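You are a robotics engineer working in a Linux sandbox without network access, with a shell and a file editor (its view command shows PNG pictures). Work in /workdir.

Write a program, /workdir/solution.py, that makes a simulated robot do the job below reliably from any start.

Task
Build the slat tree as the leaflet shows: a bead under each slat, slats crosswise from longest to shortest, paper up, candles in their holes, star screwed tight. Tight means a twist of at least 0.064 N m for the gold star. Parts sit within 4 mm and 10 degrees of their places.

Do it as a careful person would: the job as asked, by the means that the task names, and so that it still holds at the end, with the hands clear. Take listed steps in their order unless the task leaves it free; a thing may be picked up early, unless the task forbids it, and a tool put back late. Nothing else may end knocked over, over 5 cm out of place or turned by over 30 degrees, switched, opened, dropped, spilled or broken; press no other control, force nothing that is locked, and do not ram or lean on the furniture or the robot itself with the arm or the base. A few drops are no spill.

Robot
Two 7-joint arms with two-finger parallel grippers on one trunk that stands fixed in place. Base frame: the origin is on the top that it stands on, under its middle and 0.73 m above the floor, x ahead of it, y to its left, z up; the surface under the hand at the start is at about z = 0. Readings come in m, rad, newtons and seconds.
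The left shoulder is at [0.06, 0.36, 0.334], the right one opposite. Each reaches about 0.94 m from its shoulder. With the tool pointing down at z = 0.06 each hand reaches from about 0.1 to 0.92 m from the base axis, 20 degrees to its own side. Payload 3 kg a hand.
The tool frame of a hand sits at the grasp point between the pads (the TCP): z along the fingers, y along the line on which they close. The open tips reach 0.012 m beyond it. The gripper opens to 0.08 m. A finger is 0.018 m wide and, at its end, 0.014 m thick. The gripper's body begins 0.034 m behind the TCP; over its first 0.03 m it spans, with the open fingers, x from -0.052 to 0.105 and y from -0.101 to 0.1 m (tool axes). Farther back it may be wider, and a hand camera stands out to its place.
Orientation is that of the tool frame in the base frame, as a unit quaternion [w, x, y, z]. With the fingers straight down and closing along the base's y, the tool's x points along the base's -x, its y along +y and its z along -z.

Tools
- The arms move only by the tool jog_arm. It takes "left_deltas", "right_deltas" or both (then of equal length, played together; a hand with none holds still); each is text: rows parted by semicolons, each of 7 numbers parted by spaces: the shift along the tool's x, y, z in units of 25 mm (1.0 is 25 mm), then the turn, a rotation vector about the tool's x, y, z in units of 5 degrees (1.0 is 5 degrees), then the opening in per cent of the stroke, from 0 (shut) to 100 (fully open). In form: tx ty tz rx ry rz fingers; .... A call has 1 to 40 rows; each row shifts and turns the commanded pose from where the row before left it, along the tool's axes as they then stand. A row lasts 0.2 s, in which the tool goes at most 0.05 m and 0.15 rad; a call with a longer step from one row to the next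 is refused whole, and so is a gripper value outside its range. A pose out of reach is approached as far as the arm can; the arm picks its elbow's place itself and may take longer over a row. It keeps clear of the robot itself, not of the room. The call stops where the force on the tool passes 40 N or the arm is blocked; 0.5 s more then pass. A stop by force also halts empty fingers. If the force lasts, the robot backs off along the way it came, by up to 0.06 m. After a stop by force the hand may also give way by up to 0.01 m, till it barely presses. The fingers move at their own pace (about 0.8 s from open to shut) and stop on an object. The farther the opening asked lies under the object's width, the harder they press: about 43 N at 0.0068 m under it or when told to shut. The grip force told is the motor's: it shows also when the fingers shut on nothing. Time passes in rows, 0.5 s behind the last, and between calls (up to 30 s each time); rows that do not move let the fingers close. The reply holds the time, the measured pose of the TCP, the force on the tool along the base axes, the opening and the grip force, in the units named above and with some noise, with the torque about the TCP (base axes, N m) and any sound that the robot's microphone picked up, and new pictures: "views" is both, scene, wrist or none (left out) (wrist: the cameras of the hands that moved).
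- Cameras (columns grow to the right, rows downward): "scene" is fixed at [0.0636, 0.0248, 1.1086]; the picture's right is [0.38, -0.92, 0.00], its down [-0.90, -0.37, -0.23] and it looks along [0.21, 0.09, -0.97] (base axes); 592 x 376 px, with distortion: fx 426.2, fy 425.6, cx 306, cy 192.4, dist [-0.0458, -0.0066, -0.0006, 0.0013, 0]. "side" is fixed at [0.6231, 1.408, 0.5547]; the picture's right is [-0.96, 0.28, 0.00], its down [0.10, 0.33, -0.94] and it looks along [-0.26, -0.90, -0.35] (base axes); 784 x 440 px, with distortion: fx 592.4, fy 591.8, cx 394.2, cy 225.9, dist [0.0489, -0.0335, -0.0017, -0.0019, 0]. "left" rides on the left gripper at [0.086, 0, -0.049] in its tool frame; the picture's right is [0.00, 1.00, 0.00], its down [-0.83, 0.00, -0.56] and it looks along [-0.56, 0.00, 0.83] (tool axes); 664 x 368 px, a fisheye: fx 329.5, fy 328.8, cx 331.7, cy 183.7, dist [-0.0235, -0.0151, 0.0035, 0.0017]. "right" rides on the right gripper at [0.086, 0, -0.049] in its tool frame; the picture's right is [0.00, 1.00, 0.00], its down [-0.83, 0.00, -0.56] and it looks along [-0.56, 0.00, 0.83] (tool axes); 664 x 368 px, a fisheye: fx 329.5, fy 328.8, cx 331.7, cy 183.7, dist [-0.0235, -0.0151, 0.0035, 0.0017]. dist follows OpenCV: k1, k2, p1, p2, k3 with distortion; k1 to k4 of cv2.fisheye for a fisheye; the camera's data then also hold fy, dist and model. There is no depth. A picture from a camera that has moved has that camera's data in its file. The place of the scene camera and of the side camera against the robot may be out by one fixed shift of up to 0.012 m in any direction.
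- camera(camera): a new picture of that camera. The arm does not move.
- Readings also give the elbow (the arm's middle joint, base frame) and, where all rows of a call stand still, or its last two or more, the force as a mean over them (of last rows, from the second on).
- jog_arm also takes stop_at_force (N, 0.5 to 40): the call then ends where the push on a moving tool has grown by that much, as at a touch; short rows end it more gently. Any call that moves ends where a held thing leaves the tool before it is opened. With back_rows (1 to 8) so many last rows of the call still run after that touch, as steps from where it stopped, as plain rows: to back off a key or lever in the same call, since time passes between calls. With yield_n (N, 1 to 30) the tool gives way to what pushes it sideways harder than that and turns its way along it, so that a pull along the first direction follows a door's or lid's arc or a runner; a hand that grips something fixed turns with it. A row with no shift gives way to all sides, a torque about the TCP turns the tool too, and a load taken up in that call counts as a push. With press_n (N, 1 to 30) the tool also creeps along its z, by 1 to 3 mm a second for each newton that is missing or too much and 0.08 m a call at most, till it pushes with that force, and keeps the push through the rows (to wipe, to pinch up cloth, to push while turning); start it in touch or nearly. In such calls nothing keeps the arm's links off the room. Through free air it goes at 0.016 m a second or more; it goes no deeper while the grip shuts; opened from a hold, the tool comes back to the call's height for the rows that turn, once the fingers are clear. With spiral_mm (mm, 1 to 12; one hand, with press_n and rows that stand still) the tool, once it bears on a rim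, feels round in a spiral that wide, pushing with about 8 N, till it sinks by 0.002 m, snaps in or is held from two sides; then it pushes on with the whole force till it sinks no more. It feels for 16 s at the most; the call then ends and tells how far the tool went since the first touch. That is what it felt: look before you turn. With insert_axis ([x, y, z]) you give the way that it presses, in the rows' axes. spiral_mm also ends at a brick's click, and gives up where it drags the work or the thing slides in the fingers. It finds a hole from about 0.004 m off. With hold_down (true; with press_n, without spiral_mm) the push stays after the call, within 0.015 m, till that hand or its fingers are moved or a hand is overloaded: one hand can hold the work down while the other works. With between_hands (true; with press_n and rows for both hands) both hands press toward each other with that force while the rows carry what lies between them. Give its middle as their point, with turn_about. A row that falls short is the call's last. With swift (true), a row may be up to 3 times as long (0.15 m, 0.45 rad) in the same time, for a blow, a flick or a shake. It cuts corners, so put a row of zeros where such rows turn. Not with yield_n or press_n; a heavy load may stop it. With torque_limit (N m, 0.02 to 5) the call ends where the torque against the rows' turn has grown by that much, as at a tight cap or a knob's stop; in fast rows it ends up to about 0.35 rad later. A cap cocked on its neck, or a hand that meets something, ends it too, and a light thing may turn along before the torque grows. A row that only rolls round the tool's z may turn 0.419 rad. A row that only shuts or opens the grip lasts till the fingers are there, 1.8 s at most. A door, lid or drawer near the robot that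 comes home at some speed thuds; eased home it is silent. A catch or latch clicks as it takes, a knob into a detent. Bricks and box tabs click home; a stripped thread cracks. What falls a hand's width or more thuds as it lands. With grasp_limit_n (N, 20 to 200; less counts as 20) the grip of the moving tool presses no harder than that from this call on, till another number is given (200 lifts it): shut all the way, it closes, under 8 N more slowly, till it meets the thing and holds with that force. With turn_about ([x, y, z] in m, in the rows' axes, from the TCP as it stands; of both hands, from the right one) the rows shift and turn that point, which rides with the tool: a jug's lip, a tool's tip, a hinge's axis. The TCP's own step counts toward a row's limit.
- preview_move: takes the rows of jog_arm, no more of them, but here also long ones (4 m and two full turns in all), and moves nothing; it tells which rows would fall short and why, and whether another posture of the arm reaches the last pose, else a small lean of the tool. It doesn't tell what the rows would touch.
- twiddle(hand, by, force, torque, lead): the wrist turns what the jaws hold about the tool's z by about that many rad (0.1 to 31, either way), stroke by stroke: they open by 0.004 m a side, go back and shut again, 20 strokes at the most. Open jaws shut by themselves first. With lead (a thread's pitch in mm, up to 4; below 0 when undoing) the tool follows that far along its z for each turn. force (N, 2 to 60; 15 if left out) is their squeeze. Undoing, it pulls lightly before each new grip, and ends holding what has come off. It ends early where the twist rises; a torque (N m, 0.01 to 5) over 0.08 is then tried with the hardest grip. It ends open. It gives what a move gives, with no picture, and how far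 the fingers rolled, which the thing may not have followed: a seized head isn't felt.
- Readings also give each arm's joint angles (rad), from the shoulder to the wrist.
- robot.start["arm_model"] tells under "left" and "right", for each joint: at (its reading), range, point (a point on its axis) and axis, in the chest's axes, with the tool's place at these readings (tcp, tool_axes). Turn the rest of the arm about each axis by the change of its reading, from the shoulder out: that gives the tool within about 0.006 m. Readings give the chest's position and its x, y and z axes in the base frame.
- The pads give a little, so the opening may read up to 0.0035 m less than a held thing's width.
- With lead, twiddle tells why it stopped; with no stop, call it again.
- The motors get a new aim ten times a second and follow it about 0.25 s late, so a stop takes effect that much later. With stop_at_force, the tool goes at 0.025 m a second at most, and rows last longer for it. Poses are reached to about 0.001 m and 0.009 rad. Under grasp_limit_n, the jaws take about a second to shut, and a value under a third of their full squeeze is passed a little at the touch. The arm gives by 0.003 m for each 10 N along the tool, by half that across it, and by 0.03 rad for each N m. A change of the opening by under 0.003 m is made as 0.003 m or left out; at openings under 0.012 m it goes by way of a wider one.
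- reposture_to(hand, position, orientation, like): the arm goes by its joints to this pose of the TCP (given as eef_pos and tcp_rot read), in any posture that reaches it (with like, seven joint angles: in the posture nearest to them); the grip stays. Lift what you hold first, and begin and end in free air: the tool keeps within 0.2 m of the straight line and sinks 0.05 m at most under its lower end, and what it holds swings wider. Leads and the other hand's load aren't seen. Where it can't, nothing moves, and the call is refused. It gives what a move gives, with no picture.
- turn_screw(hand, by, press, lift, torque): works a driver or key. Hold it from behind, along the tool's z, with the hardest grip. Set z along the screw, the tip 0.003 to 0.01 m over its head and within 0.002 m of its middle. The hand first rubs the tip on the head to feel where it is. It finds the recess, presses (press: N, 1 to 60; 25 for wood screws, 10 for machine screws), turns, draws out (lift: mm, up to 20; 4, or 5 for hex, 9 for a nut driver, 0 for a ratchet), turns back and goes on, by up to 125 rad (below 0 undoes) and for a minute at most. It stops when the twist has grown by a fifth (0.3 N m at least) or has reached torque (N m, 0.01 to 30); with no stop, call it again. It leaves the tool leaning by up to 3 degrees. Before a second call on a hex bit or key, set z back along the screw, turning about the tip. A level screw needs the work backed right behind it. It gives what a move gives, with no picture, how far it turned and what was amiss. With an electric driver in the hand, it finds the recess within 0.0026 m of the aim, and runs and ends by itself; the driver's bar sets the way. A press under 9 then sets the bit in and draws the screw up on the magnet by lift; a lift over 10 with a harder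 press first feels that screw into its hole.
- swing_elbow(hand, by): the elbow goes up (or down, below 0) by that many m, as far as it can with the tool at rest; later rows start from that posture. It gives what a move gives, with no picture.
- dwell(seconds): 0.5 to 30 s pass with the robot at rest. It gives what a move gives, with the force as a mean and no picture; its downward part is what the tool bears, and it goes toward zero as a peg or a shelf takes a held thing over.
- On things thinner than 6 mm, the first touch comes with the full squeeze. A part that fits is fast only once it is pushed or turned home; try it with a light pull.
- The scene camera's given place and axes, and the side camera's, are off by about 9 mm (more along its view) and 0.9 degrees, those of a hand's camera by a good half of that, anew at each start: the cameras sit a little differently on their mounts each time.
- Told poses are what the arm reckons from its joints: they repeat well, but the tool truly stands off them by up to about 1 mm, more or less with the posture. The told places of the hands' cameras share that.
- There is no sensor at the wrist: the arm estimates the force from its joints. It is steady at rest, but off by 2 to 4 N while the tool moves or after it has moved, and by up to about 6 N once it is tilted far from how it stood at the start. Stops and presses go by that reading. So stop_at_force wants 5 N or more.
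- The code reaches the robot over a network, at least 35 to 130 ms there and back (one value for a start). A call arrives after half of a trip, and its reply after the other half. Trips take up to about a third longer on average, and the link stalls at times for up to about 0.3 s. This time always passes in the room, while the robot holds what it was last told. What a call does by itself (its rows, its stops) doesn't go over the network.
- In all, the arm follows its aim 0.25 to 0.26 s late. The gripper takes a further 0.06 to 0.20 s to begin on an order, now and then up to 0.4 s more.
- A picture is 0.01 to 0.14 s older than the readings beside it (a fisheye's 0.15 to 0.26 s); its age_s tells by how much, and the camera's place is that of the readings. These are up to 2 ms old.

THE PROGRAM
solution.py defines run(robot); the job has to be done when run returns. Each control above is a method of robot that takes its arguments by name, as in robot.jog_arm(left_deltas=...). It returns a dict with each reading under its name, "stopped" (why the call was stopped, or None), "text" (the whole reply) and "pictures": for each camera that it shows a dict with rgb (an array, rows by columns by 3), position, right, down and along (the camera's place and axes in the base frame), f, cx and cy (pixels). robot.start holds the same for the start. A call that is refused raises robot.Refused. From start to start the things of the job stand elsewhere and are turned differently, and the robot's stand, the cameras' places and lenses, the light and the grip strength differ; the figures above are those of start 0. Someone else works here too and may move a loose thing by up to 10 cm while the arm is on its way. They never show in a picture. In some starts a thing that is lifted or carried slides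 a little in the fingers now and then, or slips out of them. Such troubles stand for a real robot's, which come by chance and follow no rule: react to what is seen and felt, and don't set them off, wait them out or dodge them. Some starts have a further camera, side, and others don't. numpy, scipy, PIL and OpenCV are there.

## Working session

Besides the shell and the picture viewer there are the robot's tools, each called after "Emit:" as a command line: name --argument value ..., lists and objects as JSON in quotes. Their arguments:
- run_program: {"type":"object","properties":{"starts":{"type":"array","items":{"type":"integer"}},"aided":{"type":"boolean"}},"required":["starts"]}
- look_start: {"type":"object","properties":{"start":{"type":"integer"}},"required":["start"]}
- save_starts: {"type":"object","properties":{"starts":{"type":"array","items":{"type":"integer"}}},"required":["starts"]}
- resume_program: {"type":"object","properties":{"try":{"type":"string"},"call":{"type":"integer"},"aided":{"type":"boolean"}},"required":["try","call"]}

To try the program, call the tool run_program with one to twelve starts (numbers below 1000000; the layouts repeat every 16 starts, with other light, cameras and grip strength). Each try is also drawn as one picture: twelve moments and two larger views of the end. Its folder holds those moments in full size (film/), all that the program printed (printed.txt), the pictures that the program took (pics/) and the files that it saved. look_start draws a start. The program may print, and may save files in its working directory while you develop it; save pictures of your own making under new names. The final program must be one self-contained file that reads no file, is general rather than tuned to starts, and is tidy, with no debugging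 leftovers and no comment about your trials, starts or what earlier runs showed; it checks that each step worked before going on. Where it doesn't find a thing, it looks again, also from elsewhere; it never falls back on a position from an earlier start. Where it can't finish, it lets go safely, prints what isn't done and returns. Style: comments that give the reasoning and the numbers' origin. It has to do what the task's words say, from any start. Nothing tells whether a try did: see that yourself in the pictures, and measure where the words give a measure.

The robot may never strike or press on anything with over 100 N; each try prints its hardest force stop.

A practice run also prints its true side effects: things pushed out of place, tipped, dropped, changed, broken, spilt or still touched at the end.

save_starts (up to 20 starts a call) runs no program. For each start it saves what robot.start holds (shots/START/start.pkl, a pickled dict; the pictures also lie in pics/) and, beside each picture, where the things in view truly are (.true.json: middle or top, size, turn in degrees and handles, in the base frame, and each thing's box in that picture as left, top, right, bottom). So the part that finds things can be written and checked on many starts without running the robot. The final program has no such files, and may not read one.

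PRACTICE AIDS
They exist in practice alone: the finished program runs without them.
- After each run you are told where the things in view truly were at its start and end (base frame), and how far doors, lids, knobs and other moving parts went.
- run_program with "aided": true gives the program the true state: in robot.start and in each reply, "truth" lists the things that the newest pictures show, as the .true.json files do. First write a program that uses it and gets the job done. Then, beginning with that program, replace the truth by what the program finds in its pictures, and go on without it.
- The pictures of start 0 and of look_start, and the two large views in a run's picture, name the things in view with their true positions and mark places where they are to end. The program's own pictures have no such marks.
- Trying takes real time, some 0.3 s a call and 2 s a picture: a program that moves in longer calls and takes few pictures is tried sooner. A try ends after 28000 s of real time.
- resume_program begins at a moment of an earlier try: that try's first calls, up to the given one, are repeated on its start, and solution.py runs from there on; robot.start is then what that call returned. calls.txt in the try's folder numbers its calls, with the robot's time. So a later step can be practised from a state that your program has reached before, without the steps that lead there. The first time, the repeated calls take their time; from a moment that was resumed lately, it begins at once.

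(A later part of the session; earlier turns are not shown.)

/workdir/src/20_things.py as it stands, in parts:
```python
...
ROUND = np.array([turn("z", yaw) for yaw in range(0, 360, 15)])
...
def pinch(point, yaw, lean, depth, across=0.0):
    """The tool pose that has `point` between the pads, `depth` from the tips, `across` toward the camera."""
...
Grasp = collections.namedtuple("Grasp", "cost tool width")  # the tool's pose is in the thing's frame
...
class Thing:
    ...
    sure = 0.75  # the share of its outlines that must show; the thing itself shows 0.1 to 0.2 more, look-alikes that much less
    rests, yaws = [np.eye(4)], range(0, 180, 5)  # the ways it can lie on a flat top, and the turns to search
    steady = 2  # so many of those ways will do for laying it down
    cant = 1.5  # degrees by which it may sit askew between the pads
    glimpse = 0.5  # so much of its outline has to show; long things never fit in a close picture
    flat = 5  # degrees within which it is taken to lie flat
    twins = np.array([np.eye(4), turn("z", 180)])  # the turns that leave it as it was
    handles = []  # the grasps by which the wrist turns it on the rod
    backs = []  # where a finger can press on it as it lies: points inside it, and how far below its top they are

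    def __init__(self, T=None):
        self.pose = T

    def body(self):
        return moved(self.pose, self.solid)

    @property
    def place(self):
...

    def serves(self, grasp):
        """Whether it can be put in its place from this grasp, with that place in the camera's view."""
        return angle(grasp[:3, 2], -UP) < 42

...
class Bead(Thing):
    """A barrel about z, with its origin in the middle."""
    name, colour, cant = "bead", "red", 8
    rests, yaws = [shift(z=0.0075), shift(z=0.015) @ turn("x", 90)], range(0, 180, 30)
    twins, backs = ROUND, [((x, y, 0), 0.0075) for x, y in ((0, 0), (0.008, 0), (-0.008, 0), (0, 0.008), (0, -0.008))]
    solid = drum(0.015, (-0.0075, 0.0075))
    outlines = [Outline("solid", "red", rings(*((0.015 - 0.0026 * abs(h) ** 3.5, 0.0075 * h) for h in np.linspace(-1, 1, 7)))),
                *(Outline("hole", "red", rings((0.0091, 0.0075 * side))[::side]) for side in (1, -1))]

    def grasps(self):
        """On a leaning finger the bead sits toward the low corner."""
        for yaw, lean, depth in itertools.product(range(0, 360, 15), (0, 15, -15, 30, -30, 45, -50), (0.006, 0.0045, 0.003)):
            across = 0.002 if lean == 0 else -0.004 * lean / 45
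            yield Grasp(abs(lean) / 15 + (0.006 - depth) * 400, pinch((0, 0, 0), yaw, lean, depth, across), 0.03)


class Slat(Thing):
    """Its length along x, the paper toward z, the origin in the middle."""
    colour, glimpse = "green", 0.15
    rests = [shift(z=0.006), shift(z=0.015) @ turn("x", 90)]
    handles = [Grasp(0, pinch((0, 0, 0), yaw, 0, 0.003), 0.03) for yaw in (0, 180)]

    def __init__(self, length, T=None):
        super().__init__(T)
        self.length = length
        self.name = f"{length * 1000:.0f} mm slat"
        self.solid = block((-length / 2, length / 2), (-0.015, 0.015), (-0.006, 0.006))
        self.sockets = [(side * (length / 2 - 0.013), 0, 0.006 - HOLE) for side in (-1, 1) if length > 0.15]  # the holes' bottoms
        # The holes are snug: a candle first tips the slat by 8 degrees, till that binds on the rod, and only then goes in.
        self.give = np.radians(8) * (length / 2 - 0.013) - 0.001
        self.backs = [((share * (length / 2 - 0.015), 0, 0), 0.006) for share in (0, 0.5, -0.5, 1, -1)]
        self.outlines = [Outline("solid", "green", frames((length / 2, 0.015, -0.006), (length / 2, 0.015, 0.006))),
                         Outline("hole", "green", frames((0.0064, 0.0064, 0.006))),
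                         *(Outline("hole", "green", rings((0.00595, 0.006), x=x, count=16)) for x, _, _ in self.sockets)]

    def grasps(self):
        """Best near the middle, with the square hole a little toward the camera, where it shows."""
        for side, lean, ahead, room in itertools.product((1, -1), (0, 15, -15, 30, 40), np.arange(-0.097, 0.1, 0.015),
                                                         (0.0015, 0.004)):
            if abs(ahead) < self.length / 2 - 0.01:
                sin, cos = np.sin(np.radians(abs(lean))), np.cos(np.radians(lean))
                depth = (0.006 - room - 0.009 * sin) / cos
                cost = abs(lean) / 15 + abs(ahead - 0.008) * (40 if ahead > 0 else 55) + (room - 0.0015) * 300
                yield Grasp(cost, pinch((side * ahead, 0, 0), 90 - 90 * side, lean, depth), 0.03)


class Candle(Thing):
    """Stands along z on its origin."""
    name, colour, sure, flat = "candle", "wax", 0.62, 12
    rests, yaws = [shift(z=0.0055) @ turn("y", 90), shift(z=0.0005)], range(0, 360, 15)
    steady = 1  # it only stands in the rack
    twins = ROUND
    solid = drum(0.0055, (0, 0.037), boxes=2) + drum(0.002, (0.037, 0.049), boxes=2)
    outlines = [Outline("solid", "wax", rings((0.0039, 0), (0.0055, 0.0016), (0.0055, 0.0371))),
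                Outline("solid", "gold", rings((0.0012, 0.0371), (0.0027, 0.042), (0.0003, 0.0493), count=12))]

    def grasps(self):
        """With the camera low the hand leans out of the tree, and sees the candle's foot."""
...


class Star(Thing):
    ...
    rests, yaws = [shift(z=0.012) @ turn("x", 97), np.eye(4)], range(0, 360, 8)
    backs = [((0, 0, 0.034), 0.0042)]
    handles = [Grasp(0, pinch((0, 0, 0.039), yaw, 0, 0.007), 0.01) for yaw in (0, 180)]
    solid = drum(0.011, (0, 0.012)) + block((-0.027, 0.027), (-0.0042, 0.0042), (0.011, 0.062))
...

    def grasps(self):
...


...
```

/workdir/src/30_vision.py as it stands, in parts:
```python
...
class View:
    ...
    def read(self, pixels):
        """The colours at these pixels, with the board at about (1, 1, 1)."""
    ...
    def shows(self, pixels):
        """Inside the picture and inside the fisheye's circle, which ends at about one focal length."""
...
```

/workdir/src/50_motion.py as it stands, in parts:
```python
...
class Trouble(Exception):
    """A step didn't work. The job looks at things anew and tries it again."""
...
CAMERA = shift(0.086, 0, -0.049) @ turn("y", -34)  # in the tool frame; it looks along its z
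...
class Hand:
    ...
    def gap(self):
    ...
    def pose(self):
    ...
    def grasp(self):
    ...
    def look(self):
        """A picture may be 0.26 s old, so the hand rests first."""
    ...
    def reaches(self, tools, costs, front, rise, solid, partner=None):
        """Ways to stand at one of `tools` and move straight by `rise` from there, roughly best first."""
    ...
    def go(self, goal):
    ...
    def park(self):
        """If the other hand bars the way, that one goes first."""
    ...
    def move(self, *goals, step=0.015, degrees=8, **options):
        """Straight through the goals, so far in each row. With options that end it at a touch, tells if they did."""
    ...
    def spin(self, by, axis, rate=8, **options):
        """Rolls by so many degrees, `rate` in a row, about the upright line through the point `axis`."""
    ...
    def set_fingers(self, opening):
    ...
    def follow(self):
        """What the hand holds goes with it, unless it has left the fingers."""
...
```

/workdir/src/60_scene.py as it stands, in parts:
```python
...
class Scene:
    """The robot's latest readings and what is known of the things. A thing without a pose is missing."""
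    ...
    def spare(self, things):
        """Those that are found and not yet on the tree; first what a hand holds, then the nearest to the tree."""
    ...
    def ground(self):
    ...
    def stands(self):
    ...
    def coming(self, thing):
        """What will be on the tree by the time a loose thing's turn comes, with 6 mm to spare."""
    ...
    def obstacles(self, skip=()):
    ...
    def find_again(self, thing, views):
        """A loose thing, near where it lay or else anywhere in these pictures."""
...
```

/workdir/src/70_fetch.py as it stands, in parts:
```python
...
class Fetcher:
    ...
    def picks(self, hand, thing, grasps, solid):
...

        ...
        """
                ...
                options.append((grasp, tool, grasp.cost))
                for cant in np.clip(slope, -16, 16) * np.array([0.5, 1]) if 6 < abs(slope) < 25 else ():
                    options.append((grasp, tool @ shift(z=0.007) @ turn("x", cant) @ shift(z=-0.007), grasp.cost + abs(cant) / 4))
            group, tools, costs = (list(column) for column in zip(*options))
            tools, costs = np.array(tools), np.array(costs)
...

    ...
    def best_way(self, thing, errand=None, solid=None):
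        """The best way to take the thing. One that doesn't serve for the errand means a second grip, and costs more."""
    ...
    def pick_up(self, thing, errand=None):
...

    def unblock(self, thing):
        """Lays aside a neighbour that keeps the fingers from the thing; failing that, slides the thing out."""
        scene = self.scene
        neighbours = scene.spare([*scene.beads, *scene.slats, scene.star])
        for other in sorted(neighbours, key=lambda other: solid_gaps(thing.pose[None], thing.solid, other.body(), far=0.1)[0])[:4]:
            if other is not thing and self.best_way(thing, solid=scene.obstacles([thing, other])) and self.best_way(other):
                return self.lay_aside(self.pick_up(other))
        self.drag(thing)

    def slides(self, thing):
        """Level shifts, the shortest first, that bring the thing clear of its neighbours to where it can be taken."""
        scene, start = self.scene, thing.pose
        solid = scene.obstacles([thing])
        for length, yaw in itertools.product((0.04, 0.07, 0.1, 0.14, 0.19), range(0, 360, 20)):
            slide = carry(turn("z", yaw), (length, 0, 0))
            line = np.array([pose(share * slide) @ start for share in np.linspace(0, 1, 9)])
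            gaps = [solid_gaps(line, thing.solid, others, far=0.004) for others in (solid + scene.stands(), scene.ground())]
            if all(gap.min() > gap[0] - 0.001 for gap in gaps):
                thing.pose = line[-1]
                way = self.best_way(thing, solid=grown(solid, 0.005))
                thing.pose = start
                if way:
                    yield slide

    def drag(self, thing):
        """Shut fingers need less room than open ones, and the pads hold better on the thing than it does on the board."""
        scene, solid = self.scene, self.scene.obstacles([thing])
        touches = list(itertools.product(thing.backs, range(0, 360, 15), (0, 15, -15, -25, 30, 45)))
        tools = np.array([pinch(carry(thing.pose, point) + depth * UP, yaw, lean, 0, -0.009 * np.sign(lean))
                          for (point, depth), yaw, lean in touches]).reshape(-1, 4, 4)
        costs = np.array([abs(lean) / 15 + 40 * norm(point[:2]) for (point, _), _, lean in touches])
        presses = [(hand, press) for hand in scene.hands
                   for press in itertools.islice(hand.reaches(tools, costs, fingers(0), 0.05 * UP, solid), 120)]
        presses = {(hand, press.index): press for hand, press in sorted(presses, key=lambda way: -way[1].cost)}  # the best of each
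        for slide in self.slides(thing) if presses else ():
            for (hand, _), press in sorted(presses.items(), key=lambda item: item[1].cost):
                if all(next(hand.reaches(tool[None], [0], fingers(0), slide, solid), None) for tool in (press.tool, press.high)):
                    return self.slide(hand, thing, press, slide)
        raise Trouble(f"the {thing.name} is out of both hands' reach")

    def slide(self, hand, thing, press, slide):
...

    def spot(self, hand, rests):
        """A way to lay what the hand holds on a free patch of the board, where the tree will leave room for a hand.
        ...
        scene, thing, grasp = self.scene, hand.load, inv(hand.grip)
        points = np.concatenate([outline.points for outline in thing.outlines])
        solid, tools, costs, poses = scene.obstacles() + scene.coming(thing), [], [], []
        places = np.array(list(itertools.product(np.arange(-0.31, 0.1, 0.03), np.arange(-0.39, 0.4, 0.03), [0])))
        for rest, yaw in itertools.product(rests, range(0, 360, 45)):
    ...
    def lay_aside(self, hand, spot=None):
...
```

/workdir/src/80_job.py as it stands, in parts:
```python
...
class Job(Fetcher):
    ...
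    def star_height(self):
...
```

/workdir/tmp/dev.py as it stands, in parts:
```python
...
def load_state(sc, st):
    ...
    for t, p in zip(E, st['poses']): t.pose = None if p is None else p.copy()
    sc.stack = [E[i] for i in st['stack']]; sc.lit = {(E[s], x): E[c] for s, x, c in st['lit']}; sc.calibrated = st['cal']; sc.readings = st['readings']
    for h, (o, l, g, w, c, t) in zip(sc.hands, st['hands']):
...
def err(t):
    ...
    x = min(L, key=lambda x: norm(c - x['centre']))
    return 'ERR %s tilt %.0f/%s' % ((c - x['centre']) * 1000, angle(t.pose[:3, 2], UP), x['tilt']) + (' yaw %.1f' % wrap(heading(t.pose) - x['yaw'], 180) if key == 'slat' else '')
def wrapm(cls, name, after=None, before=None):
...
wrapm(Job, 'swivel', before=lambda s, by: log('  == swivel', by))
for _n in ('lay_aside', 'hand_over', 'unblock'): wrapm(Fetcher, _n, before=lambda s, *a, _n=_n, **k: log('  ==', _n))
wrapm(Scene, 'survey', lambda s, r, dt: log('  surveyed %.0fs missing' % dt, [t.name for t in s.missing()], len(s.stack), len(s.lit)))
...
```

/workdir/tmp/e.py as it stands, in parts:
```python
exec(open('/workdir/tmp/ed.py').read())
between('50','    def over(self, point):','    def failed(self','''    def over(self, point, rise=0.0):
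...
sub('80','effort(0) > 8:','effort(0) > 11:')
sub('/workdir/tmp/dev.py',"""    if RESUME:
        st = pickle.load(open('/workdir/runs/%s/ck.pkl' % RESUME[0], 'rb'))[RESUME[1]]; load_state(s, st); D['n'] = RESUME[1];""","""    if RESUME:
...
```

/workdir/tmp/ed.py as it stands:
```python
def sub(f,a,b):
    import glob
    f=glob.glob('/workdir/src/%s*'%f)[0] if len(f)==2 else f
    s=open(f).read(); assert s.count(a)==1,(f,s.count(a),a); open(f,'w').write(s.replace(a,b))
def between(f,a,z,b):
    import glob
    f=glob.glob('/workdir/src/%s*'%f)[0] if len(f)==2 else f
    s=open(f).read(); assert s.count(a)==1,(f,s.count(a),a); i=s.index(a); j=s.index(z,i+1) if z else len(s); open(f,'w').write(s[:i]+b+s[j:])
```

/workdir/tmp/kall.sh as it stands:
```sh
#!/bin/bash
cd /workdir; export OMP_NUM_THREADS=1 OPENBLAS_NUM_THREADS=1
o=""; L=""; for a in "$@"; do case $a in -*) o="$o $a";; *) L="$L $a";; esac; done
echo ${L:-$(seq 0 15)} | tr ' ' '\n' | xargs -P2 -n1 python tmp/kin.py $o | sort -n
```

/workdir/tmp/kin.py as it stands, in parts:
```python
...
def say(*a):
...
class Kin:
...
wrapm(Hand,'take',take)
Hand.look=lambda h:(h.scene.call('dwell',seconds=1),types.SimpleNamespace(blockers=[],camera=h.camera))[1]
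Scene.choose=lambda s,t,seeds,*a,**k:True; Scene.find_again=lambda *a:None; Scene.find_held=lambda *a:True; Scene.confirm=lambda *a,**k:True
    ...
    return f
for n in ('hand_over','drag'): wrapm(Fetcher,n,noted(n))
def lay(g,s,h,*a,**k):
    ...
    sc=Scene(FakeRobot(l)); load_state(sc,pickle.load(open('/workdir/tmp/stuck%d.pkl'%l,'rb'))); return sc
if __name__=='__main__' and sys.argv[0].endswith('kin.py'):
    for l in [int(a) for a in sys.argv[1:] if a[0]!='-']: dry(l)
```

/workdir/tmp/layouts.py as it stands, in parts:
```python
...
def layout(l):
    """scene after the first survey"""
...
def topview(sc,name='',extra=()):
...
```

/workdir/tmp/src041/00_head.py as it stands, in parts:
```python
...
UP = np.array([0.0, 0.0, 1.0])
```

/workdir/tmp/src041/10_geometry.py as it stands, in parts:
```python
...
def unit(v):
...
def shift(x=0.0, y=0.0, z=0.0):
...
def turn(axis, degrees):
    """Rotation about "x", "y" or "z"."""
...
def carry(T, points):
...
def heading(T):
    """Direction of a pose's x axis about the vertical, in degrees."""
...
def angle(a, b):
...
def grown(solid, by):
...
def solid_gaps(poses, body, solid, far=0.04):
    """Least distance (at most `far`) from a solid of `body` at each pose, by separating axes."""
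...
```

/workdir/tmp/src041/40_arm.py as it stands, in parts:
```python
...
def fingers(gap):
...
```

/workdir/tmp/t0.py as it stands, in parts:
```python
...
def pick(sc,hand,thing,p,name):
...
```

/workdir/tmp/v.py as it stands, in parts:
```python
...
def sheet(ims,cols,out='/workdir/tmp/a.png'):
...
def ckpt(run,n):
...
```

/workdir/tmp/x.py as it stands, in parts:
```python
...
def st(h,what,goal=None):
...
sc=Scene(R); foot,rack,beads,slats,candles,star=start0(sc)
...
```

```bash
cd /workdir && for s in 48 49 50 52 53 54 55 56 57 58 59 67; do echo "== $s"; grep -E "TROUBLE|unblock|END|STOP" runs/041_start$s/log.txt | grep -v "stop_=" | cut -c1-130 | head -14; done
```

```text
== 48
  TROUBLE the bead has shifted in the fingers
  TROUBLE the candle doesn't sit in its hole
  == unblock
  TROUBLE the candle is out of both hands' reach
  == unblock
  TROUBLE the candle is out of both hands' reach
  == unblock
  TROUBLE the candle is out of both hands' reach
  == unblock
  TROUBLE the candle is out of both hands' reach
  == unblock
  TROUBLE the candle is out of both hands' reach
  == unblock
  TROUBLE the candle is out of both hands' reach
== 49
  == unblock
   #116 jog_ l t=250 [373.2 557.5  80.5] F [ 1.  -1.4 -0.6] Tz -0.29 gap 0.0 STOP stopped in row 4 (left hand): the held thing lef
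  TROUBLE the 230 mm slat slipped out of the fingers
  == unblock
  == unblock
END real 3852 cpu 277 calls 827
== 50
  == unblock
  TROUBLE the bead isn't where it was
  == unblock
   #105 jog_ r t=256 [496.5 147.9  36. ] F [ 0.4 -1.3  1.6] Tz -0.01 gap 0.0 STOP stopped in row 3 (right hand): the force on the 
  TROUBLE the right hand fell short: stopped in row 3 (right hand): the force on the tool passed its limit at 40 N (the readings a
  == unblock
  TROUBLE the bead is out of both hands' reach
  TROUBLE the bead has shifted in the fingers
  == unblock
  == unblock
  == unblock
  == unblock
  TROUBLE the 110 mm slat isn't where it was
  TROUBLE no 110 mm slat is to be seen
== 52
END real 4140 cpu 181 calls 774
== 53
   #123 jog_ l t=235 [172.6  26.8  75.7] F [-1.1 -1.3 -2.9] Tz -0.08 gap 0.0 STOP stopped in row 4 (left hand): the held thing lef
  TROUBLE the bead slipped out of the fingers
  == unblock
END real 4442 cpu 311 calls 802
== 54
   #272 jog_ r t=525 [ 327.7 -230.1   61.4] F [-1.8  0.9  1. ] Tz -0.02 gap 0.0 STOP stopped in row 4 (right hand): the held thing
  TROUBLE the 110 mm slat slipped out of the fingers
  TROUBLE no free way for the right arm
  TROUBLE the candle doesn't sit in its hole
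  == unblock
  TROUBLE the candle is out of both hands' reach
  == unblock
  TROUBLE the candle is out of both hands' reach
  == unblock
  TROUBLE the candle is out of both hands' reach
  == unblock
  TROUBLE the candle is out of both hands' reach
  == unblock
  TROUBLE the candle is out of both hands' reach
== 55
  TROUBLE the fingers missed the 230 mm slat
END real 4809 cpu 361 calls 883
== 56
  TROUBLE the bead isn't where it was
  TROUBLE the bead isn't where it was
  == unblock
  == unblock
  TROUBLE the 80 mm slat has shifted in the fingers
  TROUBLE the fingers missed the candle
   #645 jog_ l t=1253 [193.8   3.2  34.7] F [0.9 0.6 4.3] Tz 0.00 gap 10.0 STOP stopped in row 1 (left hand): the force on the too
  TROUBLE the candle slipped out of the fingers
  == unblock
  TROUBLE the candle is out of both hands' reach
  == unblock
  TROUBLE the candle is out of both hands' reach
  == unblock
  TROUBLE the candle is out of both hands' reach
== 57
  TROUBLE the bead isn't where it was
  TROUBLE the 200 mm slat didn't slide down to its place
  TROUBLE no 200 mm slat is to be seen
  TROUBLE no 200 mm slat is to be seen
  TROUBLE no 200 mm slat is to be seen
  TROUBLE no 200 mm slat is to be seen
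  TROUBLE no 200 mm slat is to be seen
END real 1341 cpu 223 calls 475
== 58
END real 4432 cpu 257 calls 810
== 59
  TROUBLE the bead isn't where it was
  TROUBLE the bead isn't where it was
  TROUBLE the bead isn't where it was
  TROUBLE the bead isn't where it was
  TROUBLE the bead isn't where it was
  TROUBLE the bead isn't where it was
END real 759 cpu 107 calls 233
== 67
  TROUBLE the bead has shifted in the fingers
  == unblock
  TROUBLE the bead is out of both hands' reach
  TROUBLE no 110 mm slat is to be seen
  TROUBLE no 110 mm slat is to be seen
  TROUBLE no 110 mm slat is to be seen
  TROUBLE no 110 mm slat is to be seen
  TROUBLE no 110 mm slat is to be seen
  TROUBLE no 110 mm slat is to be seen
END real 2620 cpu 603 calls 777
```

```bash
cd /workdir && cat > tmp/kinx.py <<'EOF'
Job.tree_hangs=lambda s,h:True
Scene.find_foot=lambda *a:None
Scene.place_tree=lambda *a:None
def find_star(s,views):
    s.scene.star.pose=pose(carry(s.scene.foot.pose,(0,0,s.star_height()-.003)))@turn('z',heading(s.scene.star.pose))
Job.find_star=find_star
def turn_home(s,h): h.spin(25,s.scene.star.place,rate=2,press_n=1); return True
Job.turn_home=turn_home
Job.tipped=lambda s,slat,socket,view:slat.pose@turn('y',np.sign(socket[0])*2)
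def _press(g,s,h,slat,socket,seated): g(s,h,slat,socket,seated); return 0
wrapm(Job,'press_candle',_press)
def _feel(g,s,h,slat,socket): a,b=h.grip,slat.pose; g(s,h,slat,socket); h.grip,slat.pose=a,b; h.follow()
wrapm(Job,'feel_candle',_feel)
wrapm(Job,'swivel',lambda g,s,by:(say('  == swivel %.0f at %d'%(by,len(s.scene.lit))),g(s,by))[1])
EOF
cat > tmp/lay16.py <<'EOF'
exec(open('/workdir/tmp/layouts.py').read())
sheet([topview(layout(l),str(l)) for l in range(16)],4)
EOF
python tmp/lay16.py; (time timeout 560 tmp/kall.sh 0 2 > tmp/k.out 2>&1); cat tmp/k.out
```

```text
0 t=354 cpu=152 == laid bead [ 79.82 -300.06 7.52]|CRASH le "/workdir/tmp/kin.py", line 64, in dry say('STEP',len(sc.stack),len(sc.lit),'cpu %.0f'%(time.process_time()-t0)); job.step() ~~~~~~~~^^ File "<string>", line 1694, in step File "<string>", line 1905, in add_candle File "<string>", line 1886, in insert_candle File "/workdir/tmp/kin.py", line 36, in <lambda> g=getattr(cls,name); setattr(cls,name,lambda s,*a,**k:f(g,s,*a,**k)) ~^^^^^^^^^^^^ File "<string>", line 12, in _feel File "<string>", line 1858, in feel_candle AttributeError: 'types.SimpleNamespace' object has no attribute 'pose'
2 t=377 cpu=44 == drag 110 mm slat|CRASH le "/workdir/tmp/kin.py", line 64, in dry say('STEP',len(sc.stack),len(sc.lit),'cpu %.0f'%(time.process_time()-t0)); job.step() ~~~~~~~~^^ File "<string>", line 1694, in step File "<string>", line 1905, in add_candle File "<string>", line 1886, in insert_candle File "/workdir/tmp/kin.py", line 36, in <lambda> g=getattr(cls,name); setattr(cls,name,lambda s,*a,**k:f(g,s,*a,**k)) ~^^^^^^^^^^^^ File "<string>", line 12, in _feel File "<string>", line 1858, in feel_candle AttributeError: 'types.SimpleNamespace' object has no attribute 'pose'
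real	2m32.978s
user	3m15.425s
sys	0m2.048s
```

View /workdir/tmp/a.png

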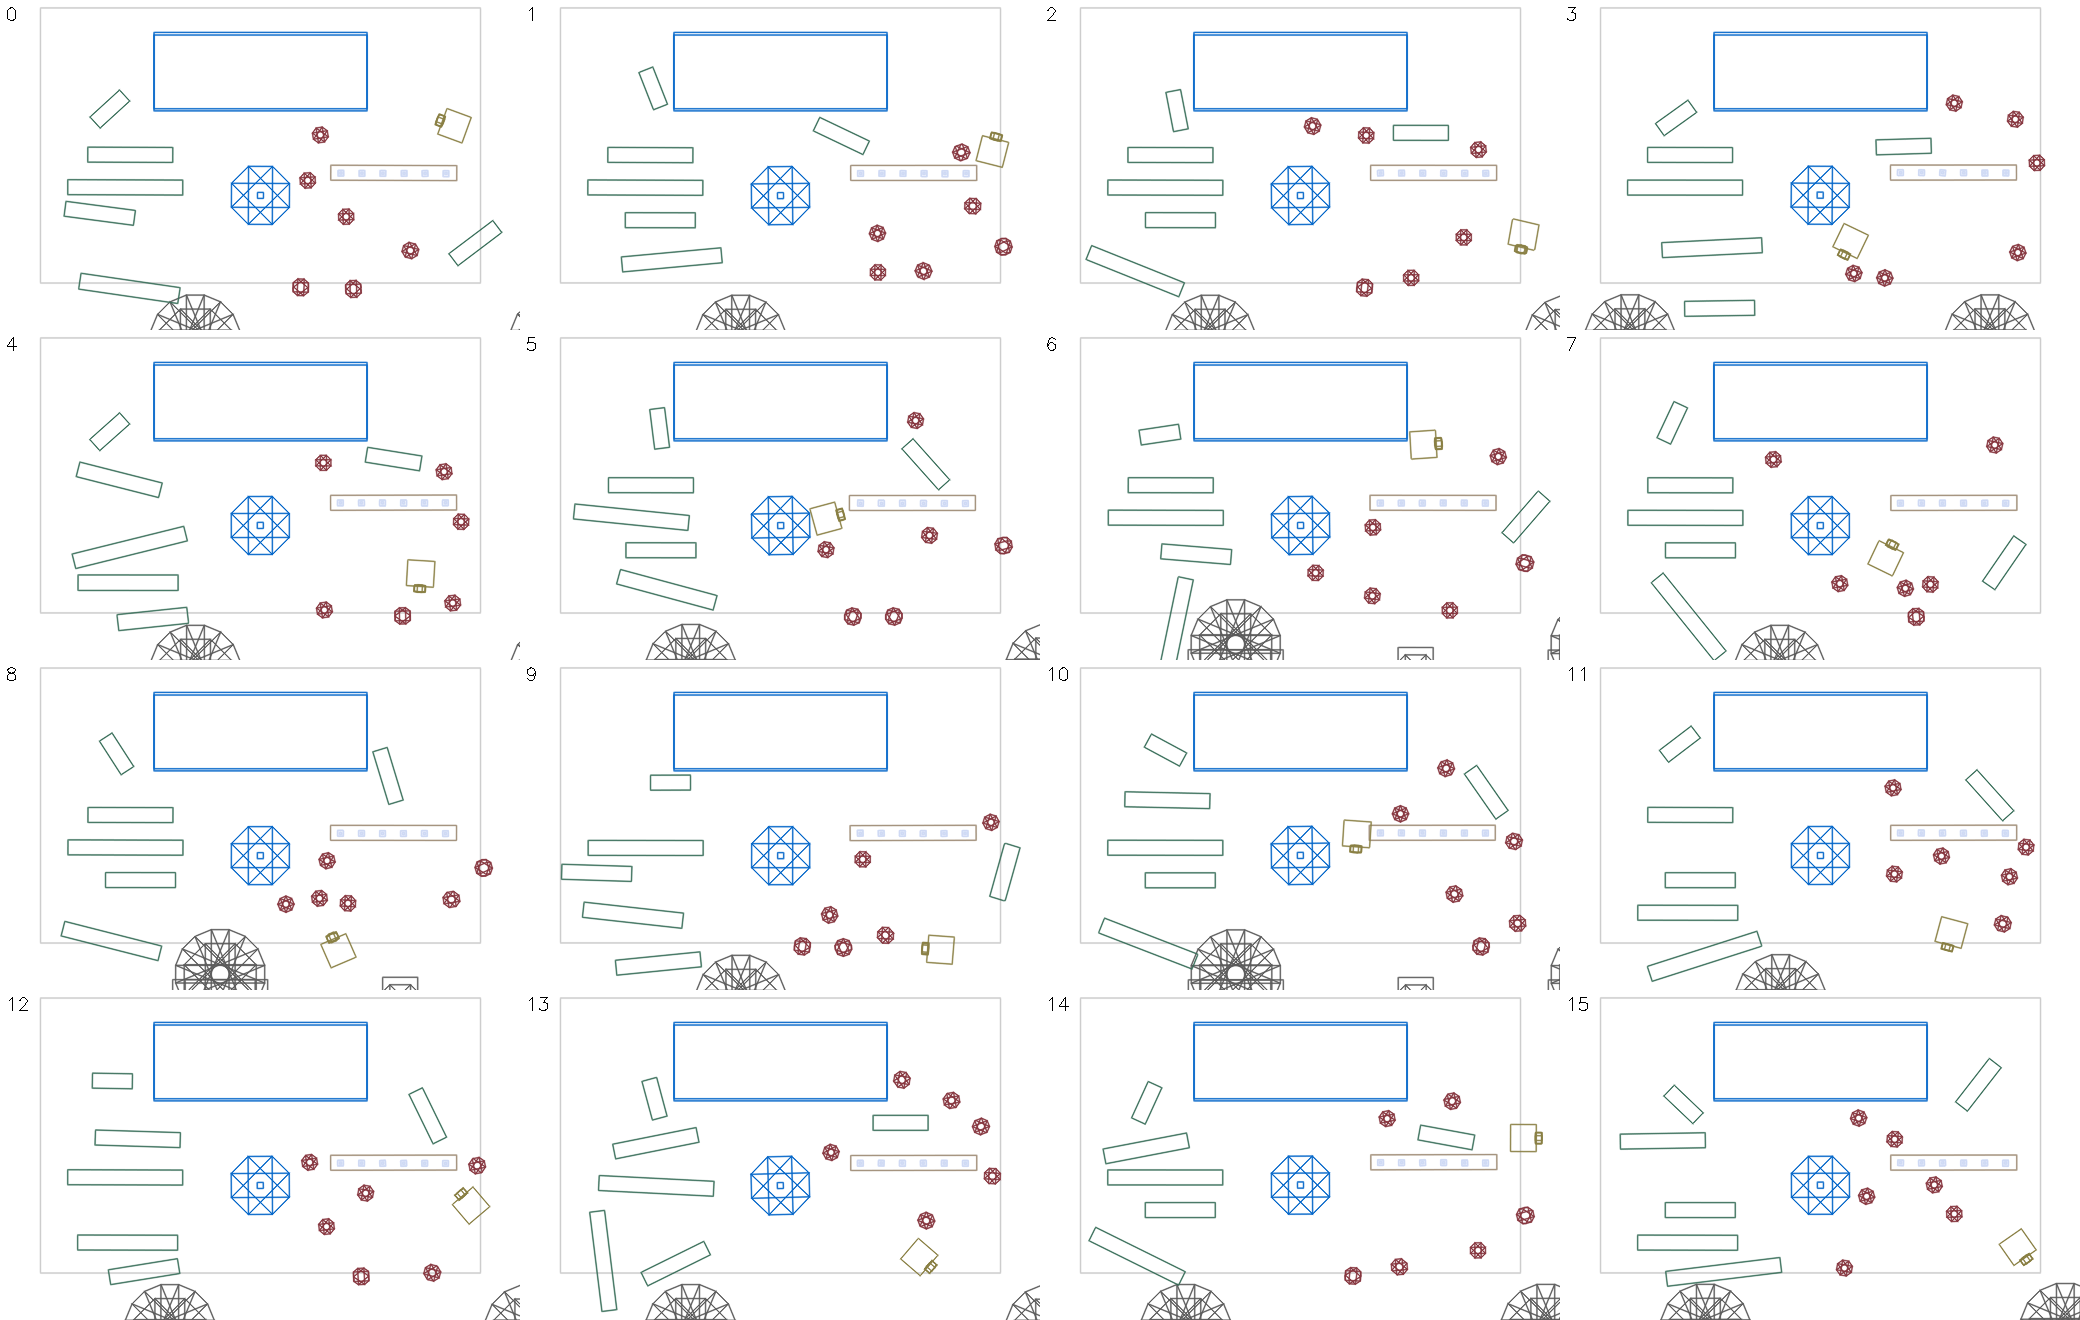

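```bash
cd /workdir && cp -r src tmp/src042 && cat > tmp/e1.py <<'EOF'
exec(open('/workdir/tmp/ed.py').read())
sub('20','''    backs = []  # where a finger can press on it as it lies: points inside it, and how far below its top they are
''','')
sub('20','''    twins, backs = ROUND, [((x, y, 0), 0.0075) for x, y in ((0, 0), (0.008, 0), (-0.008, 0), (0, 0.008), (0, -0.008))]
''','''    twins = ROUND
''')
sub('20','''        self.backs = [((share * (length / 2 - 0.015), 0, 0), 0.006) for share in (0, 0.5, -0.5, 1, -1)]
''','')
sub('20','''    backs = [((0, 0, 0.034), 0.0042)]
''','')
sub('20','''    def serves(self, grasp):''','''    def points(self):
        return np.concatenate([outline.points for outline in self.outlines])

    def serves(self, grasp):''')
sub('20','''        for yaw, lean, depth in itertools.product(range(0, 360, 15), (0, 15, -15, 30, -30, 45, -50), (0.006, 0.0045, 0.003)):
''','''        leans = (0, 8, -8, 15, -15, 22, -22, 30, -30, 38, 45, -50)
        for yaw, lean, depth in itertools.product(range(0, 360, 15), leans, (0.006, 0.0045, 0.003)):
''')
between('20','''        """Best near the middle, with the square hole''','''

class Candle''','''        """Best near the middle, with the square hole a little toward the camera, where it shows.

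        Rolled by 6 degrees, one end of the palm clears the candles in their rack; the pads then square the slat.
        """
        places, leans = np.arange(-0.097, 0.1, 0.015), (0, 15, -15, 23, 30, 40)
        places = [*places[np.abs(places) < self.length / 2 - 0.014], self.length / 2 - 0.009, 0.009 - self.length / 2]
        for side, lean, ahead, (room, roll) in itertools.product((1, -1), leans, places, ((1.5, 0), (4, 0), (5, 6), (5, -6))):
            sin, cos = np.sin(np.radians(abs(lean))), np.cos(np.radians(lean))
            depth = (0.006 - room / 1000 - 0.009 * sin) / cos
            cost = abs(lean) / 15 + abs(ahead - 0.008) * (40 if ahead > 0 else 55) + (room - 1.5) * 0.3 + abs(roll) / 2
            yield Grasp(cost, pinch((side * ahead, 0, 0), 90 - 90 * side, lean, depth), 0.03, roll)
''')
EOF
grep -n "Grasp(" src/*.py | cut -c1-140; for s in 50 67; do grep -E "STEP|way|TROUBLE|==" runs/041_start$s/log.txt | cut -c1-110 | head -60; done
```

```text
src/20_things.py:86:            yield Grasp(abs(lean) / 15 + (0.006 - depth) * 400, pinch((0, 0, 0), yaw, lean, depth, across), 0.03)
src/20_things.py:93:    handles = [Grasp(0, pinch((0, 0, 0), yaw, 0, 0.003), 0.03) for yaw in (0, 180)]
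src/20_things.py:116:                yield Grasp(cost, pinch((side * ahead, 0, 0), 90 - 90 * side, lean, depth), 0.03)
src/20_things.py:132:            yield Grasp(abs(lean + 22) / 10, pinch((0, 0, 0.031), yaw, lean, 0.007), 0.011)
src/20_things.py:136:            yield Grasp(3 + 2 * (yaw > 0) + abs(lean) / 8, twin @ shift(z=0.007) @ turn("x", -90) @ tool, 0.011)
src/20_things.py:144:    handles = [Grasp(0, pinch((0, 0, 0.039), yaw, 0, 0.007), 0.01) for yaw in (0, 180)]
src/20_things.py:156:            yield Grasp(max(lean / 3, -lean / 10) + (0.009 - depth) * 300, lying @ pinch((0, 0, 0), -90, lean, depth), 
src/50_motion.py:57:        return Grasp(0, inv(self.grip), self.width)
STEP 0 0 call 60 t=132 real 384 cpu 58
     way bead 9.4s None
  == unblock
     way bead 3.1s None
     way bead 2.3s None
     way bead 3.3s None
     way bead 4.2s None
     way bead 2.3s None
     way bead 3.0s None
     way bead 2.5s left cost 22.2 grasp 2.2 lean 15 yaw 1
  TROUBLE the bead isn't where it was
STEP 0 0 call 98 t=228 real 502 cpu 88
     way bead 2.4s None
  == unblock
     way bead 1.0s None
     way bead 1.1s None
     way bead 1.8s None
     way bead 2.8s None
     way bead 3.2s None
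     way bead 2.3s left cost 16.0 grasp 1.2 lean 13 yaw -6
     way bead 3.9s None
     way bead 1.9s right cost 16.1 grasp 1.6 lean 3 yaw 9
  TROUBLE the right hand fell short: stopped in row 3 (right hand): the force on the tool passed its limit at 
STEP 0 0 call 134 t=311 real 600 cpu 106
     way bead 5.7s right cost 20.1 grasp 4.2 lean 31 yaw -160
     way bead 0.3s None
  == unblock
     way bead 0.1s None
     way bead 0.1s None
     way bead 0.1s None
     way bead 0.1s None
     way bead 0.1s None
     way bead 0.2s None
     way bead 0.1s None
     way bead 0.2s None
     way bead 0.1s None
     way bead 0.1s None
     way bead 0.1s None
     way bead 0.1s None
     way bead 0.2s None
     way bead 0.2s None
     way bead 0.2s None
     way bead 0.2s None
     way bead 0.1s None
     way bead 0.1s None
     way bead 0.1s None
     way bead 0.1s None
     way bead 0.1s None
     way bead 0.1s None
     way bead 0.1s None
     way bead 0.1s None
     way bead 0.1s None
     way bead 0.2s None
     way bead 0.2s None
     way bead 0.2s None
     way bead 0.2s None
     way bead 0.2s None
  TROUBLE the bead is out of both hands' reach
STEP 0 0 call 168 t=385 real 694 cpu 117
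     way bead 4.0s right cost 13.1 grasp 2.2 lean 3 yaw 2
STEP 0 0 call 97 t=244 real 527 cpu 112
     way bead 1.6s right cost 5.1 grasp 0.0 lean 0 yaw -141
  == lay_aside
  TROUBLE the bead has shifted in the fingers
STEP 0 0 call 151 t=382 real 741 cpu 153
     way bead 3.9s left cost 6.3 grasp 0.0 lean 5 yaw 68
STEP 1 0 call 178 t=440 real 812 cpu 160
     way star 0.1s None
     way star 0.4s left cost 12.4 grasp 0.6 lean 9 yaw -25
  == lay_aside
     way 110 mm slat 1.5s None
     way 110 mm slat 1.1s right cost 14.7 grasp 1.2 lean 5 yaw 92
  == lay_aside
     way 200 mm slat 1.5s right cost 11.0 grasp 0.0 lean 0 yaw -87
     way 230 mm slat 1.1s right cost 3.6 grasp 0.0 lean 0 yaw -90
STEP 2 0 call 229 t=545 real 936 cpu 175
     way bead 1.3s left cost 6.8 grasp 2.6 lean 30 yaw 27
STEP 3 0 call 251 t=596 real 1002 cpu 189
     way star 1.6s left cost 11.2 grasp 0.0 lean 7 yaw 0
     way 200 mm slat 2.5s right cost 2.7 grasp 0.0 lean 0 yaw 93
STEP 4 0 call 273 t=640 real 1062 cpu 199
     way bead 2.5s right cost 2.7 grasp 0.0 lean 0 yaw -60
STEP 5 0 call 292 t=673 real 1099 cpu 203
     way star 0.6s left cost 11.6 grasp 0.0 lean 7 yaw 0
     way 170 mm slat 0.9s right cost 3.3 grasp 0.0 lean 0 yaw 90
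STEP 6 0 call 310 t=700 real 1137 cpu 205
     way bead 1.7s None
  == unblock
     way bead 1.7s None
     way bead 1.6s None
     way bead 1.7s None
  TROUBLE the bead is out of both hands' reach
STEP 6 0 call 376 t=870 real 1374 cpu 274
     way bead 2.8s right cost 3.7 grasp 0.0 lean 1 yaw -39
STEP 7 0 call 400 t=927 real 1448 cpu 279
     way star 0.6s left cost 12.0 grasp 0.0 lean 8 yaw -1
     way 140 mm slat 3.0s left cost 6.6 grasp 2.0 lean 30 yaw -89
STEP 8 0 call 420 t=962 real 1503 cpu 285
     way bead 1.5s right cost 3.9 grasp 0.0 lean 0 yaw 95
STEP 9 0 call 442 t=1009 real 1566 cpu 296
     way star 1.0s left cost 12.1 grasp 0.0 lean 8 yaw -1
  TROUBLE no 110 mm slat is to be seen
STEP 9 0 call 508 t=1174 real 1782 cpu 358
     way star 0.5s left cost 12.3 grasp 0.0 lean 10 yaw -1
  TROUBLE no 110 mm slat is to be seen
STEP 9 0 call 574 t=1353 real 2001 cpu 421
     way star 0.7s left cost 12.1 grasp 0.0 lean 8 yaw -1
  TROUBLE no 110 mm slat is to be seen
STEP 9 0 call 641 t=1532 real 2227 cpu 484
     way star 0.6s left cost 12.1 grasp 0.0 lean 8 yaw -1
  TROUBLE no 110 mm slat is to be seen
STEP 9 0 call 708 t=1710 real 2432 cpu 544
     way star 0.5s left cost 12.2 grasp 0.0 lean 8 yaw -1
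  TROUBLE no 110 mm slat is to be seen
STEP 9 0 call 775 t=1887 real 2608 cpu 602
     way star 0.5s left cost 12.1 grasp 0.0 lean 8 yaw -1
  TROUBLE no 110 mm slat is to be seen
```

```bash
cd /workdir && cat > tmp/e1.py <<'EOF'
exec(open('/workdir/tmp/ed.py').read())
sub('20','''    backs = []  # where a finger can press on it as it lies: points inside it, and how far below its top they are
''','''    rolls = ()  # degrees by which the hand may be rolled as it shuts on it; the pads then square it
''')
sub('20','''    twins, backs = ROUND, [((x, y, 0), 0.0075) for x, y in ((0, 0), (0.008, 0), (-0.008, 0), (0, 0.008), (0, -0.008))]
''','''    twins = ROUND
''')
sub('20','''        self.backs = [((share * (length / 2 - 0.015), 0, 0), 0.006) for share in (0, 0.5, -0.5, 1, -1)]
''','')
sub('20','''    backs = [((0, 0, 0.034), 0.0042)]
''','')
sub('20','''    def serves(self, grasp):''','''    def points(self):
        return np.concatenate([outline.points for outline in self.outlines])

    def serves(self, grasp):''')
sub('20','''        for yaw, lean, depth in itertools.product(range(0, 360, 15), (0, 15, -15, 30, -30, 45, -50), (0.006, 0.0045, 0.003)):
''','''        leans = (0, 8, -8, 15, -15, 22, -22, 30, -30, 38, 45, -50)
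        for yaw, lean, depth in itertools.product(range(0, 360, 15), leans, (0.006, 0.0045, 0.003)):
''')
sub('20','''    rests = [shift(z=0.006), shift(z=0.015) @ turn("x", 90)]
''','''    rests = [shift(z=0.006), shift(z=0.015) @ turn("x", 90)]
    rolls = (6, -6)  # lifts one end of the palm over the candles in their rack
''')
between('20','''        for side, lean, ahead, room in itertools.product((1, -1), (0, 15''','''

class Candle''','''        end, places = self.length / 2 - 0.009, np.arange(-0.097, 0.1, 0.015)
        places, leans = [*places[np.abs(places) < end - 0.005], end, -end], (0, 15, -15, 23, 30, 40)
        for side, lean, ahead, room in itertools.product((1, -1), leans, places, (0.0015, 0.0048)):
            sin, cos = np.sin(np.radians(abs(lean))), np.cos(np.radians(lean))
            depth = (0.006 - room - 0.009 * sin) / cos
            cost = abs(lean) / 15 + abs(ahead - 0.008) * (40 if ahead > 0 else 55) + (room - 0.0015) * 300
            yield Grasp(cost, pinch((side * ahead, 0, 0), 90 - 90 * side, lean, depth), 0.03)
''')
sub('70','''if 6 < abs(slope) < 25 else ():
                    options.append((grasp, tool @ shift(z=0.007) @ turn("x", cant) @ shift(z=-0.007), grasp.cost + abs(cant) / 4))
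''','''if 6 < abs(slope) < 25 else thing.rolls:
                    canted = tool @ shift(z=0.007) @ turn("x", cant) @ shift(z=-0.007)
                    options.append((grasp, canted, grasp.cost + abs(cant) / 4 + 2 * (abs(slope) < 6)))
''')
between('70','''    def unblock(self, thing):''','''    def spot(self''','''    def unblock(self, thing):
        """Lays aside a neighbour that keeps the fingers from the thing; failing that, pushes the thing out."""
        scene, start = self.scene, thing.pose
        gaps = {other: solid_gaps(start[None], thing.solid, other.body(), far=0.1)[0]
                for other in scene.spare([*scene.beads, *scene.slats, scene.star]) if other is not thing}
        for other in sorted(gaps, key=gaps.get)[:3]:
            if gaps[other] < 0.1 and self.best_way(thing, solid=scene.obstacles([thing, other])) and self.best_way(other):
                return self.lay_aside(self.pick_up(other))
        for slide in self.slides(thing):
            thing.pose = pose(slide) @ start
            way = self.best_way(thing, solid=grown(scene.obstacles([thing]), 0.005))
            thing.pose = start
            push = way and self.push_for(thing, slide)
            if push:
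                return self.push(thing, slide, *push)
        raise Trouble(f"the {thing.name} is out of both hands' reach")

    def slides(self, thing):
        """Level shifts with nothing in their way: short ones first, and those along or across the thing, which go straight."""
        scene, points = self.scene, carry(thing.pose, thing.points())[:, :2]
        along = np.r_[np.linalg.svd(points - points.mean(axis=0), full_matrices=False)[2][0], 0]
        solids = scene.obstacles([thing]) + scene.stands(), scene.ground()
        choices = itertools.product((0.03, 0.06, 0.1, 0.15), range(0, 360, 30))
        for length, yaw in sorted(choices, key=lambda choice: choice[0] + 0.075 * (choice[1] % 90 > 0)):
            slide = carry(turn("z", yaw), length * along)
            line = np.array([pose(share * slide) @ thing.pose for share in np.linspace(0, 1, 9)])
            if all(gap.min() > gap[0] - 0.001 for gap in (solid_gaps(line, thing.solid, solid, far=0.004) for solid in solids)):
                yield slide

    def push_for(self, thing, slide):
        """A hand and its way to stand 5 mm behind the thing's middle with shut fingers, which need less room than open ones."""
        scene, points, ahead = self.scene, carry(thing.pose, thing.points()), unit(slide)
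        middle = np.r_[(points.min(axis=0) + points.max(axis=0))[:2] / 2, points[:, 2].min()]
        solid, tools, costs = scene.obstacles([thing]), [], []
        for yaw, lean, aside, height in itertools.product(range(0, 360, 90), (0, 15, -15, -25, 30, 45), (0, 6, -6), (2, 6)):
            point = middle + (aside * np.cross(UP, ahead) + height * UP) / 1000
            tool = pinch(point, np.degrees(np.arctan2(ahead[1], ahead[0])) + yaw, lean, 0, -0.009 * np.sign(lean))
            backs = np.array([pose(-back * ahead) @ tool for back in np.arange(0.01, 0.16, 0.003)])
            tools.append(backs[np.argmax(solid_gaps(backs, fingers(0), thing.body(), far=0.01) > 0.005)])
            costs.append(abs(lean) / 15 + abs(aside) / 3 + height / 4 + (yaw % 180 > 0))
        for hand in sorted(scene.hands, key=lambda hand: norm(hand.arm.shoulder - middle)):
            for reach in itertools.islice(hand.reaches(np.array(tools), costs, fingers(0), 0.05 * UP, scene.obstacles()), 30):
                ends = np.array([reach.tool, reach.high])
                if len({way.index for way in hand.reaches(ends, (0, 0), fingers(0), slide + 0.005 * ahead, solid)}) == 2:
                    return hand, reach
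        return None

    def push(self, thing, slide, hand, reach):
        planned = thing.place
        hand.other.park()
        hand.set_fingers(0.0)
        hand.go(reach.posture)
        self.scene.find_again(thing, [hand.look()])
        if norm(thing.place - planned) < 0.004:
            if not hand.move(reach.high, reach.tool, stop_at_force=10):
                hand.move(pose(slide + 0.005 * unit(slide)) @ reach.tool, stop_at_force=10)
                thing.pose = pose((hand.pose[:3, 3] - reach.tool[:3, 3] - 0.005 * unit(slide)) * [1, 1, 0]) @ thing.pose
            back = pose(-0.004 * unit(slide)) @ hand.pose
            hand.move(back, shift(z=0.05) @ back)
            self.scene.find_again(thing, [hand.look()])

''')
sub('70','''        points = np.concatenate([outline.points for outline in thing.outlines])
        solid, tools, costs, poses = scene.obstacles() + scene.coming(thing), [], [], []
''','''        points, solid, tools, costs, poses = thing.points(), scene.obstacles() + scene.coming(thing), [], [], []
''')
sub('/workdir/tmp/kin.py',"for n in ('hand_over','drag')","for n in ('hand_over','push')")
sub('/workdir/tmp/kin.py',"types.SimpleNamespace(blockers=[],camera=h.camera)","types.SimpleNamespace(blockers=[],camera=h.camera,pose=h.pose@CAMERA)")
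sub('/workdir/tmp/dev.py',"('lay_aside', 'hand_over', 'unblock')","('lay_aside', 'hand_over', 'unblock', 'push')")
sub('/workdir/tmp/dev.py',"sc.lit = {(E[s], x): E[c] for s, x, c in st['lit']}","sc.lit = {(E[s], E[s].sockets[x[0] > 0]): E[c] for s, x, c in [(s, (float(x[0]),), c) for s, x, c in st['lit']]}")
EOF
python tmp/e1.py && cat > tmp/d1.py <<'EOF'
# d1.py run.start/call/name ... : best_way and unblock plans in recorded states
exec(open('/workdir/tmp/kin.py').read().replace("sys.argv[0].endswith('kin.py')","False"))
VERB=True
for a in sys.argv[1:]:
    run,n,name=a.split('/'); sc=ckpt(run.replace('.','_start'),int(n)); sc.readings=dict(sc.readings); sc.robot=Kin(sc); job=Job(sc)
    t=sc.spare([t for t in sc.everything if t.name.startswith(name)])[0]; t0=time.time(); w=job.best_way(t)
    print(a,(t.place-sc.leaflet.place)*1000,'tilt %.0f'%angle(t.pose[:3,2],UP),'%.1fs'%(time.time()-t0),w and '%s cost %.1f lean %.0f'%(w.hand.name,w.cost,angle(-w.pick.tool[:3,2],UP)))
    if not w:
        try: job.unblock(t); print('  now',(t.place-sc.leaflet.place)*1000,'%.1fs'%(time.time()-t0))
        except Trouble as e: print('  ',e,'%.1fs'%(time.time()-t0))
EOF
for s in 48 50 54 56; do grep -E "STEP" runs/041_start$s/log.txt | awk '{printf "%s,%s@%s ", $2,$3,$5}'; echo; done
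```

```text
0,0@60 1,0@84 2,0@105 3,0@125 4,0@144 5,0@166 6,0@186 6,0@235 7,0@257 8,0@276 9,0@295 10,0@325 11,0@345 12,0@366 12,1@396 12,2@419 12,3@440 12,3@497 12,4@519 12,5@538 12,5@567 12,5@596 12,5@625 12,5@654 12,5@683 
0,0@60 0,0@98 0,0@134 0,0@168 1,0@195 2,0@215 3,0@238 4,0@257 5,0@276 6,0@295 6,0@355 7,0@377 8,0@398 9,0@419 9,0@516 9,0@574 9,0@632 9,0@690 9,0@748 
0,0@60 1,0@81 2,0@114 3,0@139 4,0@159 5,0@179 6,0@199 7,0@224 8,0@244 9,0@264 9,0@303 10,0@327 11,0@351 12,0@389 12,1@434 12,2@456 12,3@479 12,3@537 12,4@549 12,5@582 12,5@649 12,5@679 12,5@709 12,5@739 12,5@769 
0,0@48 1,0@70 1,0@104 1,0@137 2,0@171 3,0@193 4,0@213 5,0@234 6,0@255 7,0@279 8,0@300 9,0@323 10,0@342 11,0@362 11,0@429 12,0@451 12,0@502 12,1@525 12,2@549 12,3@583 12,3@674 12,3@704 12,3@734 12,3@764 12,3@794 
```

```bash
cd /workdir && export OMP_NUM_THREADS=1; (python tmp/d1.py 041.50/60/bead 041.50/98/bead 041.50/419/110 041.50/419/80 041.50/60/80 > tmp/o1.txt 2>&1 &) ; python tmp/d1.py 041.48/538/candle 041.54/582/candle 041.54/649/candle 041.56/674/candle 041.67/310/bead; sleep 20; cat tmp/o1.txt
```

```text
041.48/538/candle [-437.6  -519.19    5.04] tilt 92 0.9s None
   the candle is out of both hands' reach 24.2s
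041.54/582/candle [-127.07 -369.39    2.37] tilt 1 0.7s right cost 11.4 lean 22
041.54/649/candle [-391.99 -519.32    6.54] tilt 108 0.8s None
   the candle is out of both hands' reach 11.9s
041.56/674/candle [-317.   -290.5     4.39] tilt 89 0.1s None
041.50/60/bead [-29.64 -23.85   7.49] tilt 0 2.1s right cost 16.0 lean 8
041.50/98/bead [-25.74 -23.47   6.94] tilt 13 1.6s None
   the bead is out of both hands' reach 31.3s
041.50/419/110 [ -43.69 -240.49    6.01] tilt 0 0.7s left cost 17.7 lean 6
041.50/419/80 [  0.44 248.06   6.04] tilt 0 1.0s left cost 13.0 lean 0
041.50/60/80 [  0.62 248.06   6.03] tilt 0 1.1s left cost 13.0 lean 0Traceback (most recent call last):
  File "/workdir/tmp/d1.py", line 9, in <module>
    try: job.unblock(t); print('  now',(t.place-sc.leaflet.place)*1000,'%.1fs'%(time.time()-t0))
         ~~~~~~~~~~~^^^
  File "<string>", line 1518, in unblock
  File "<string>", line 36, in <lambda>
  File "<string>", line 47, in f
AttributeError: 'NoneType' object has no attribute 'name'
```

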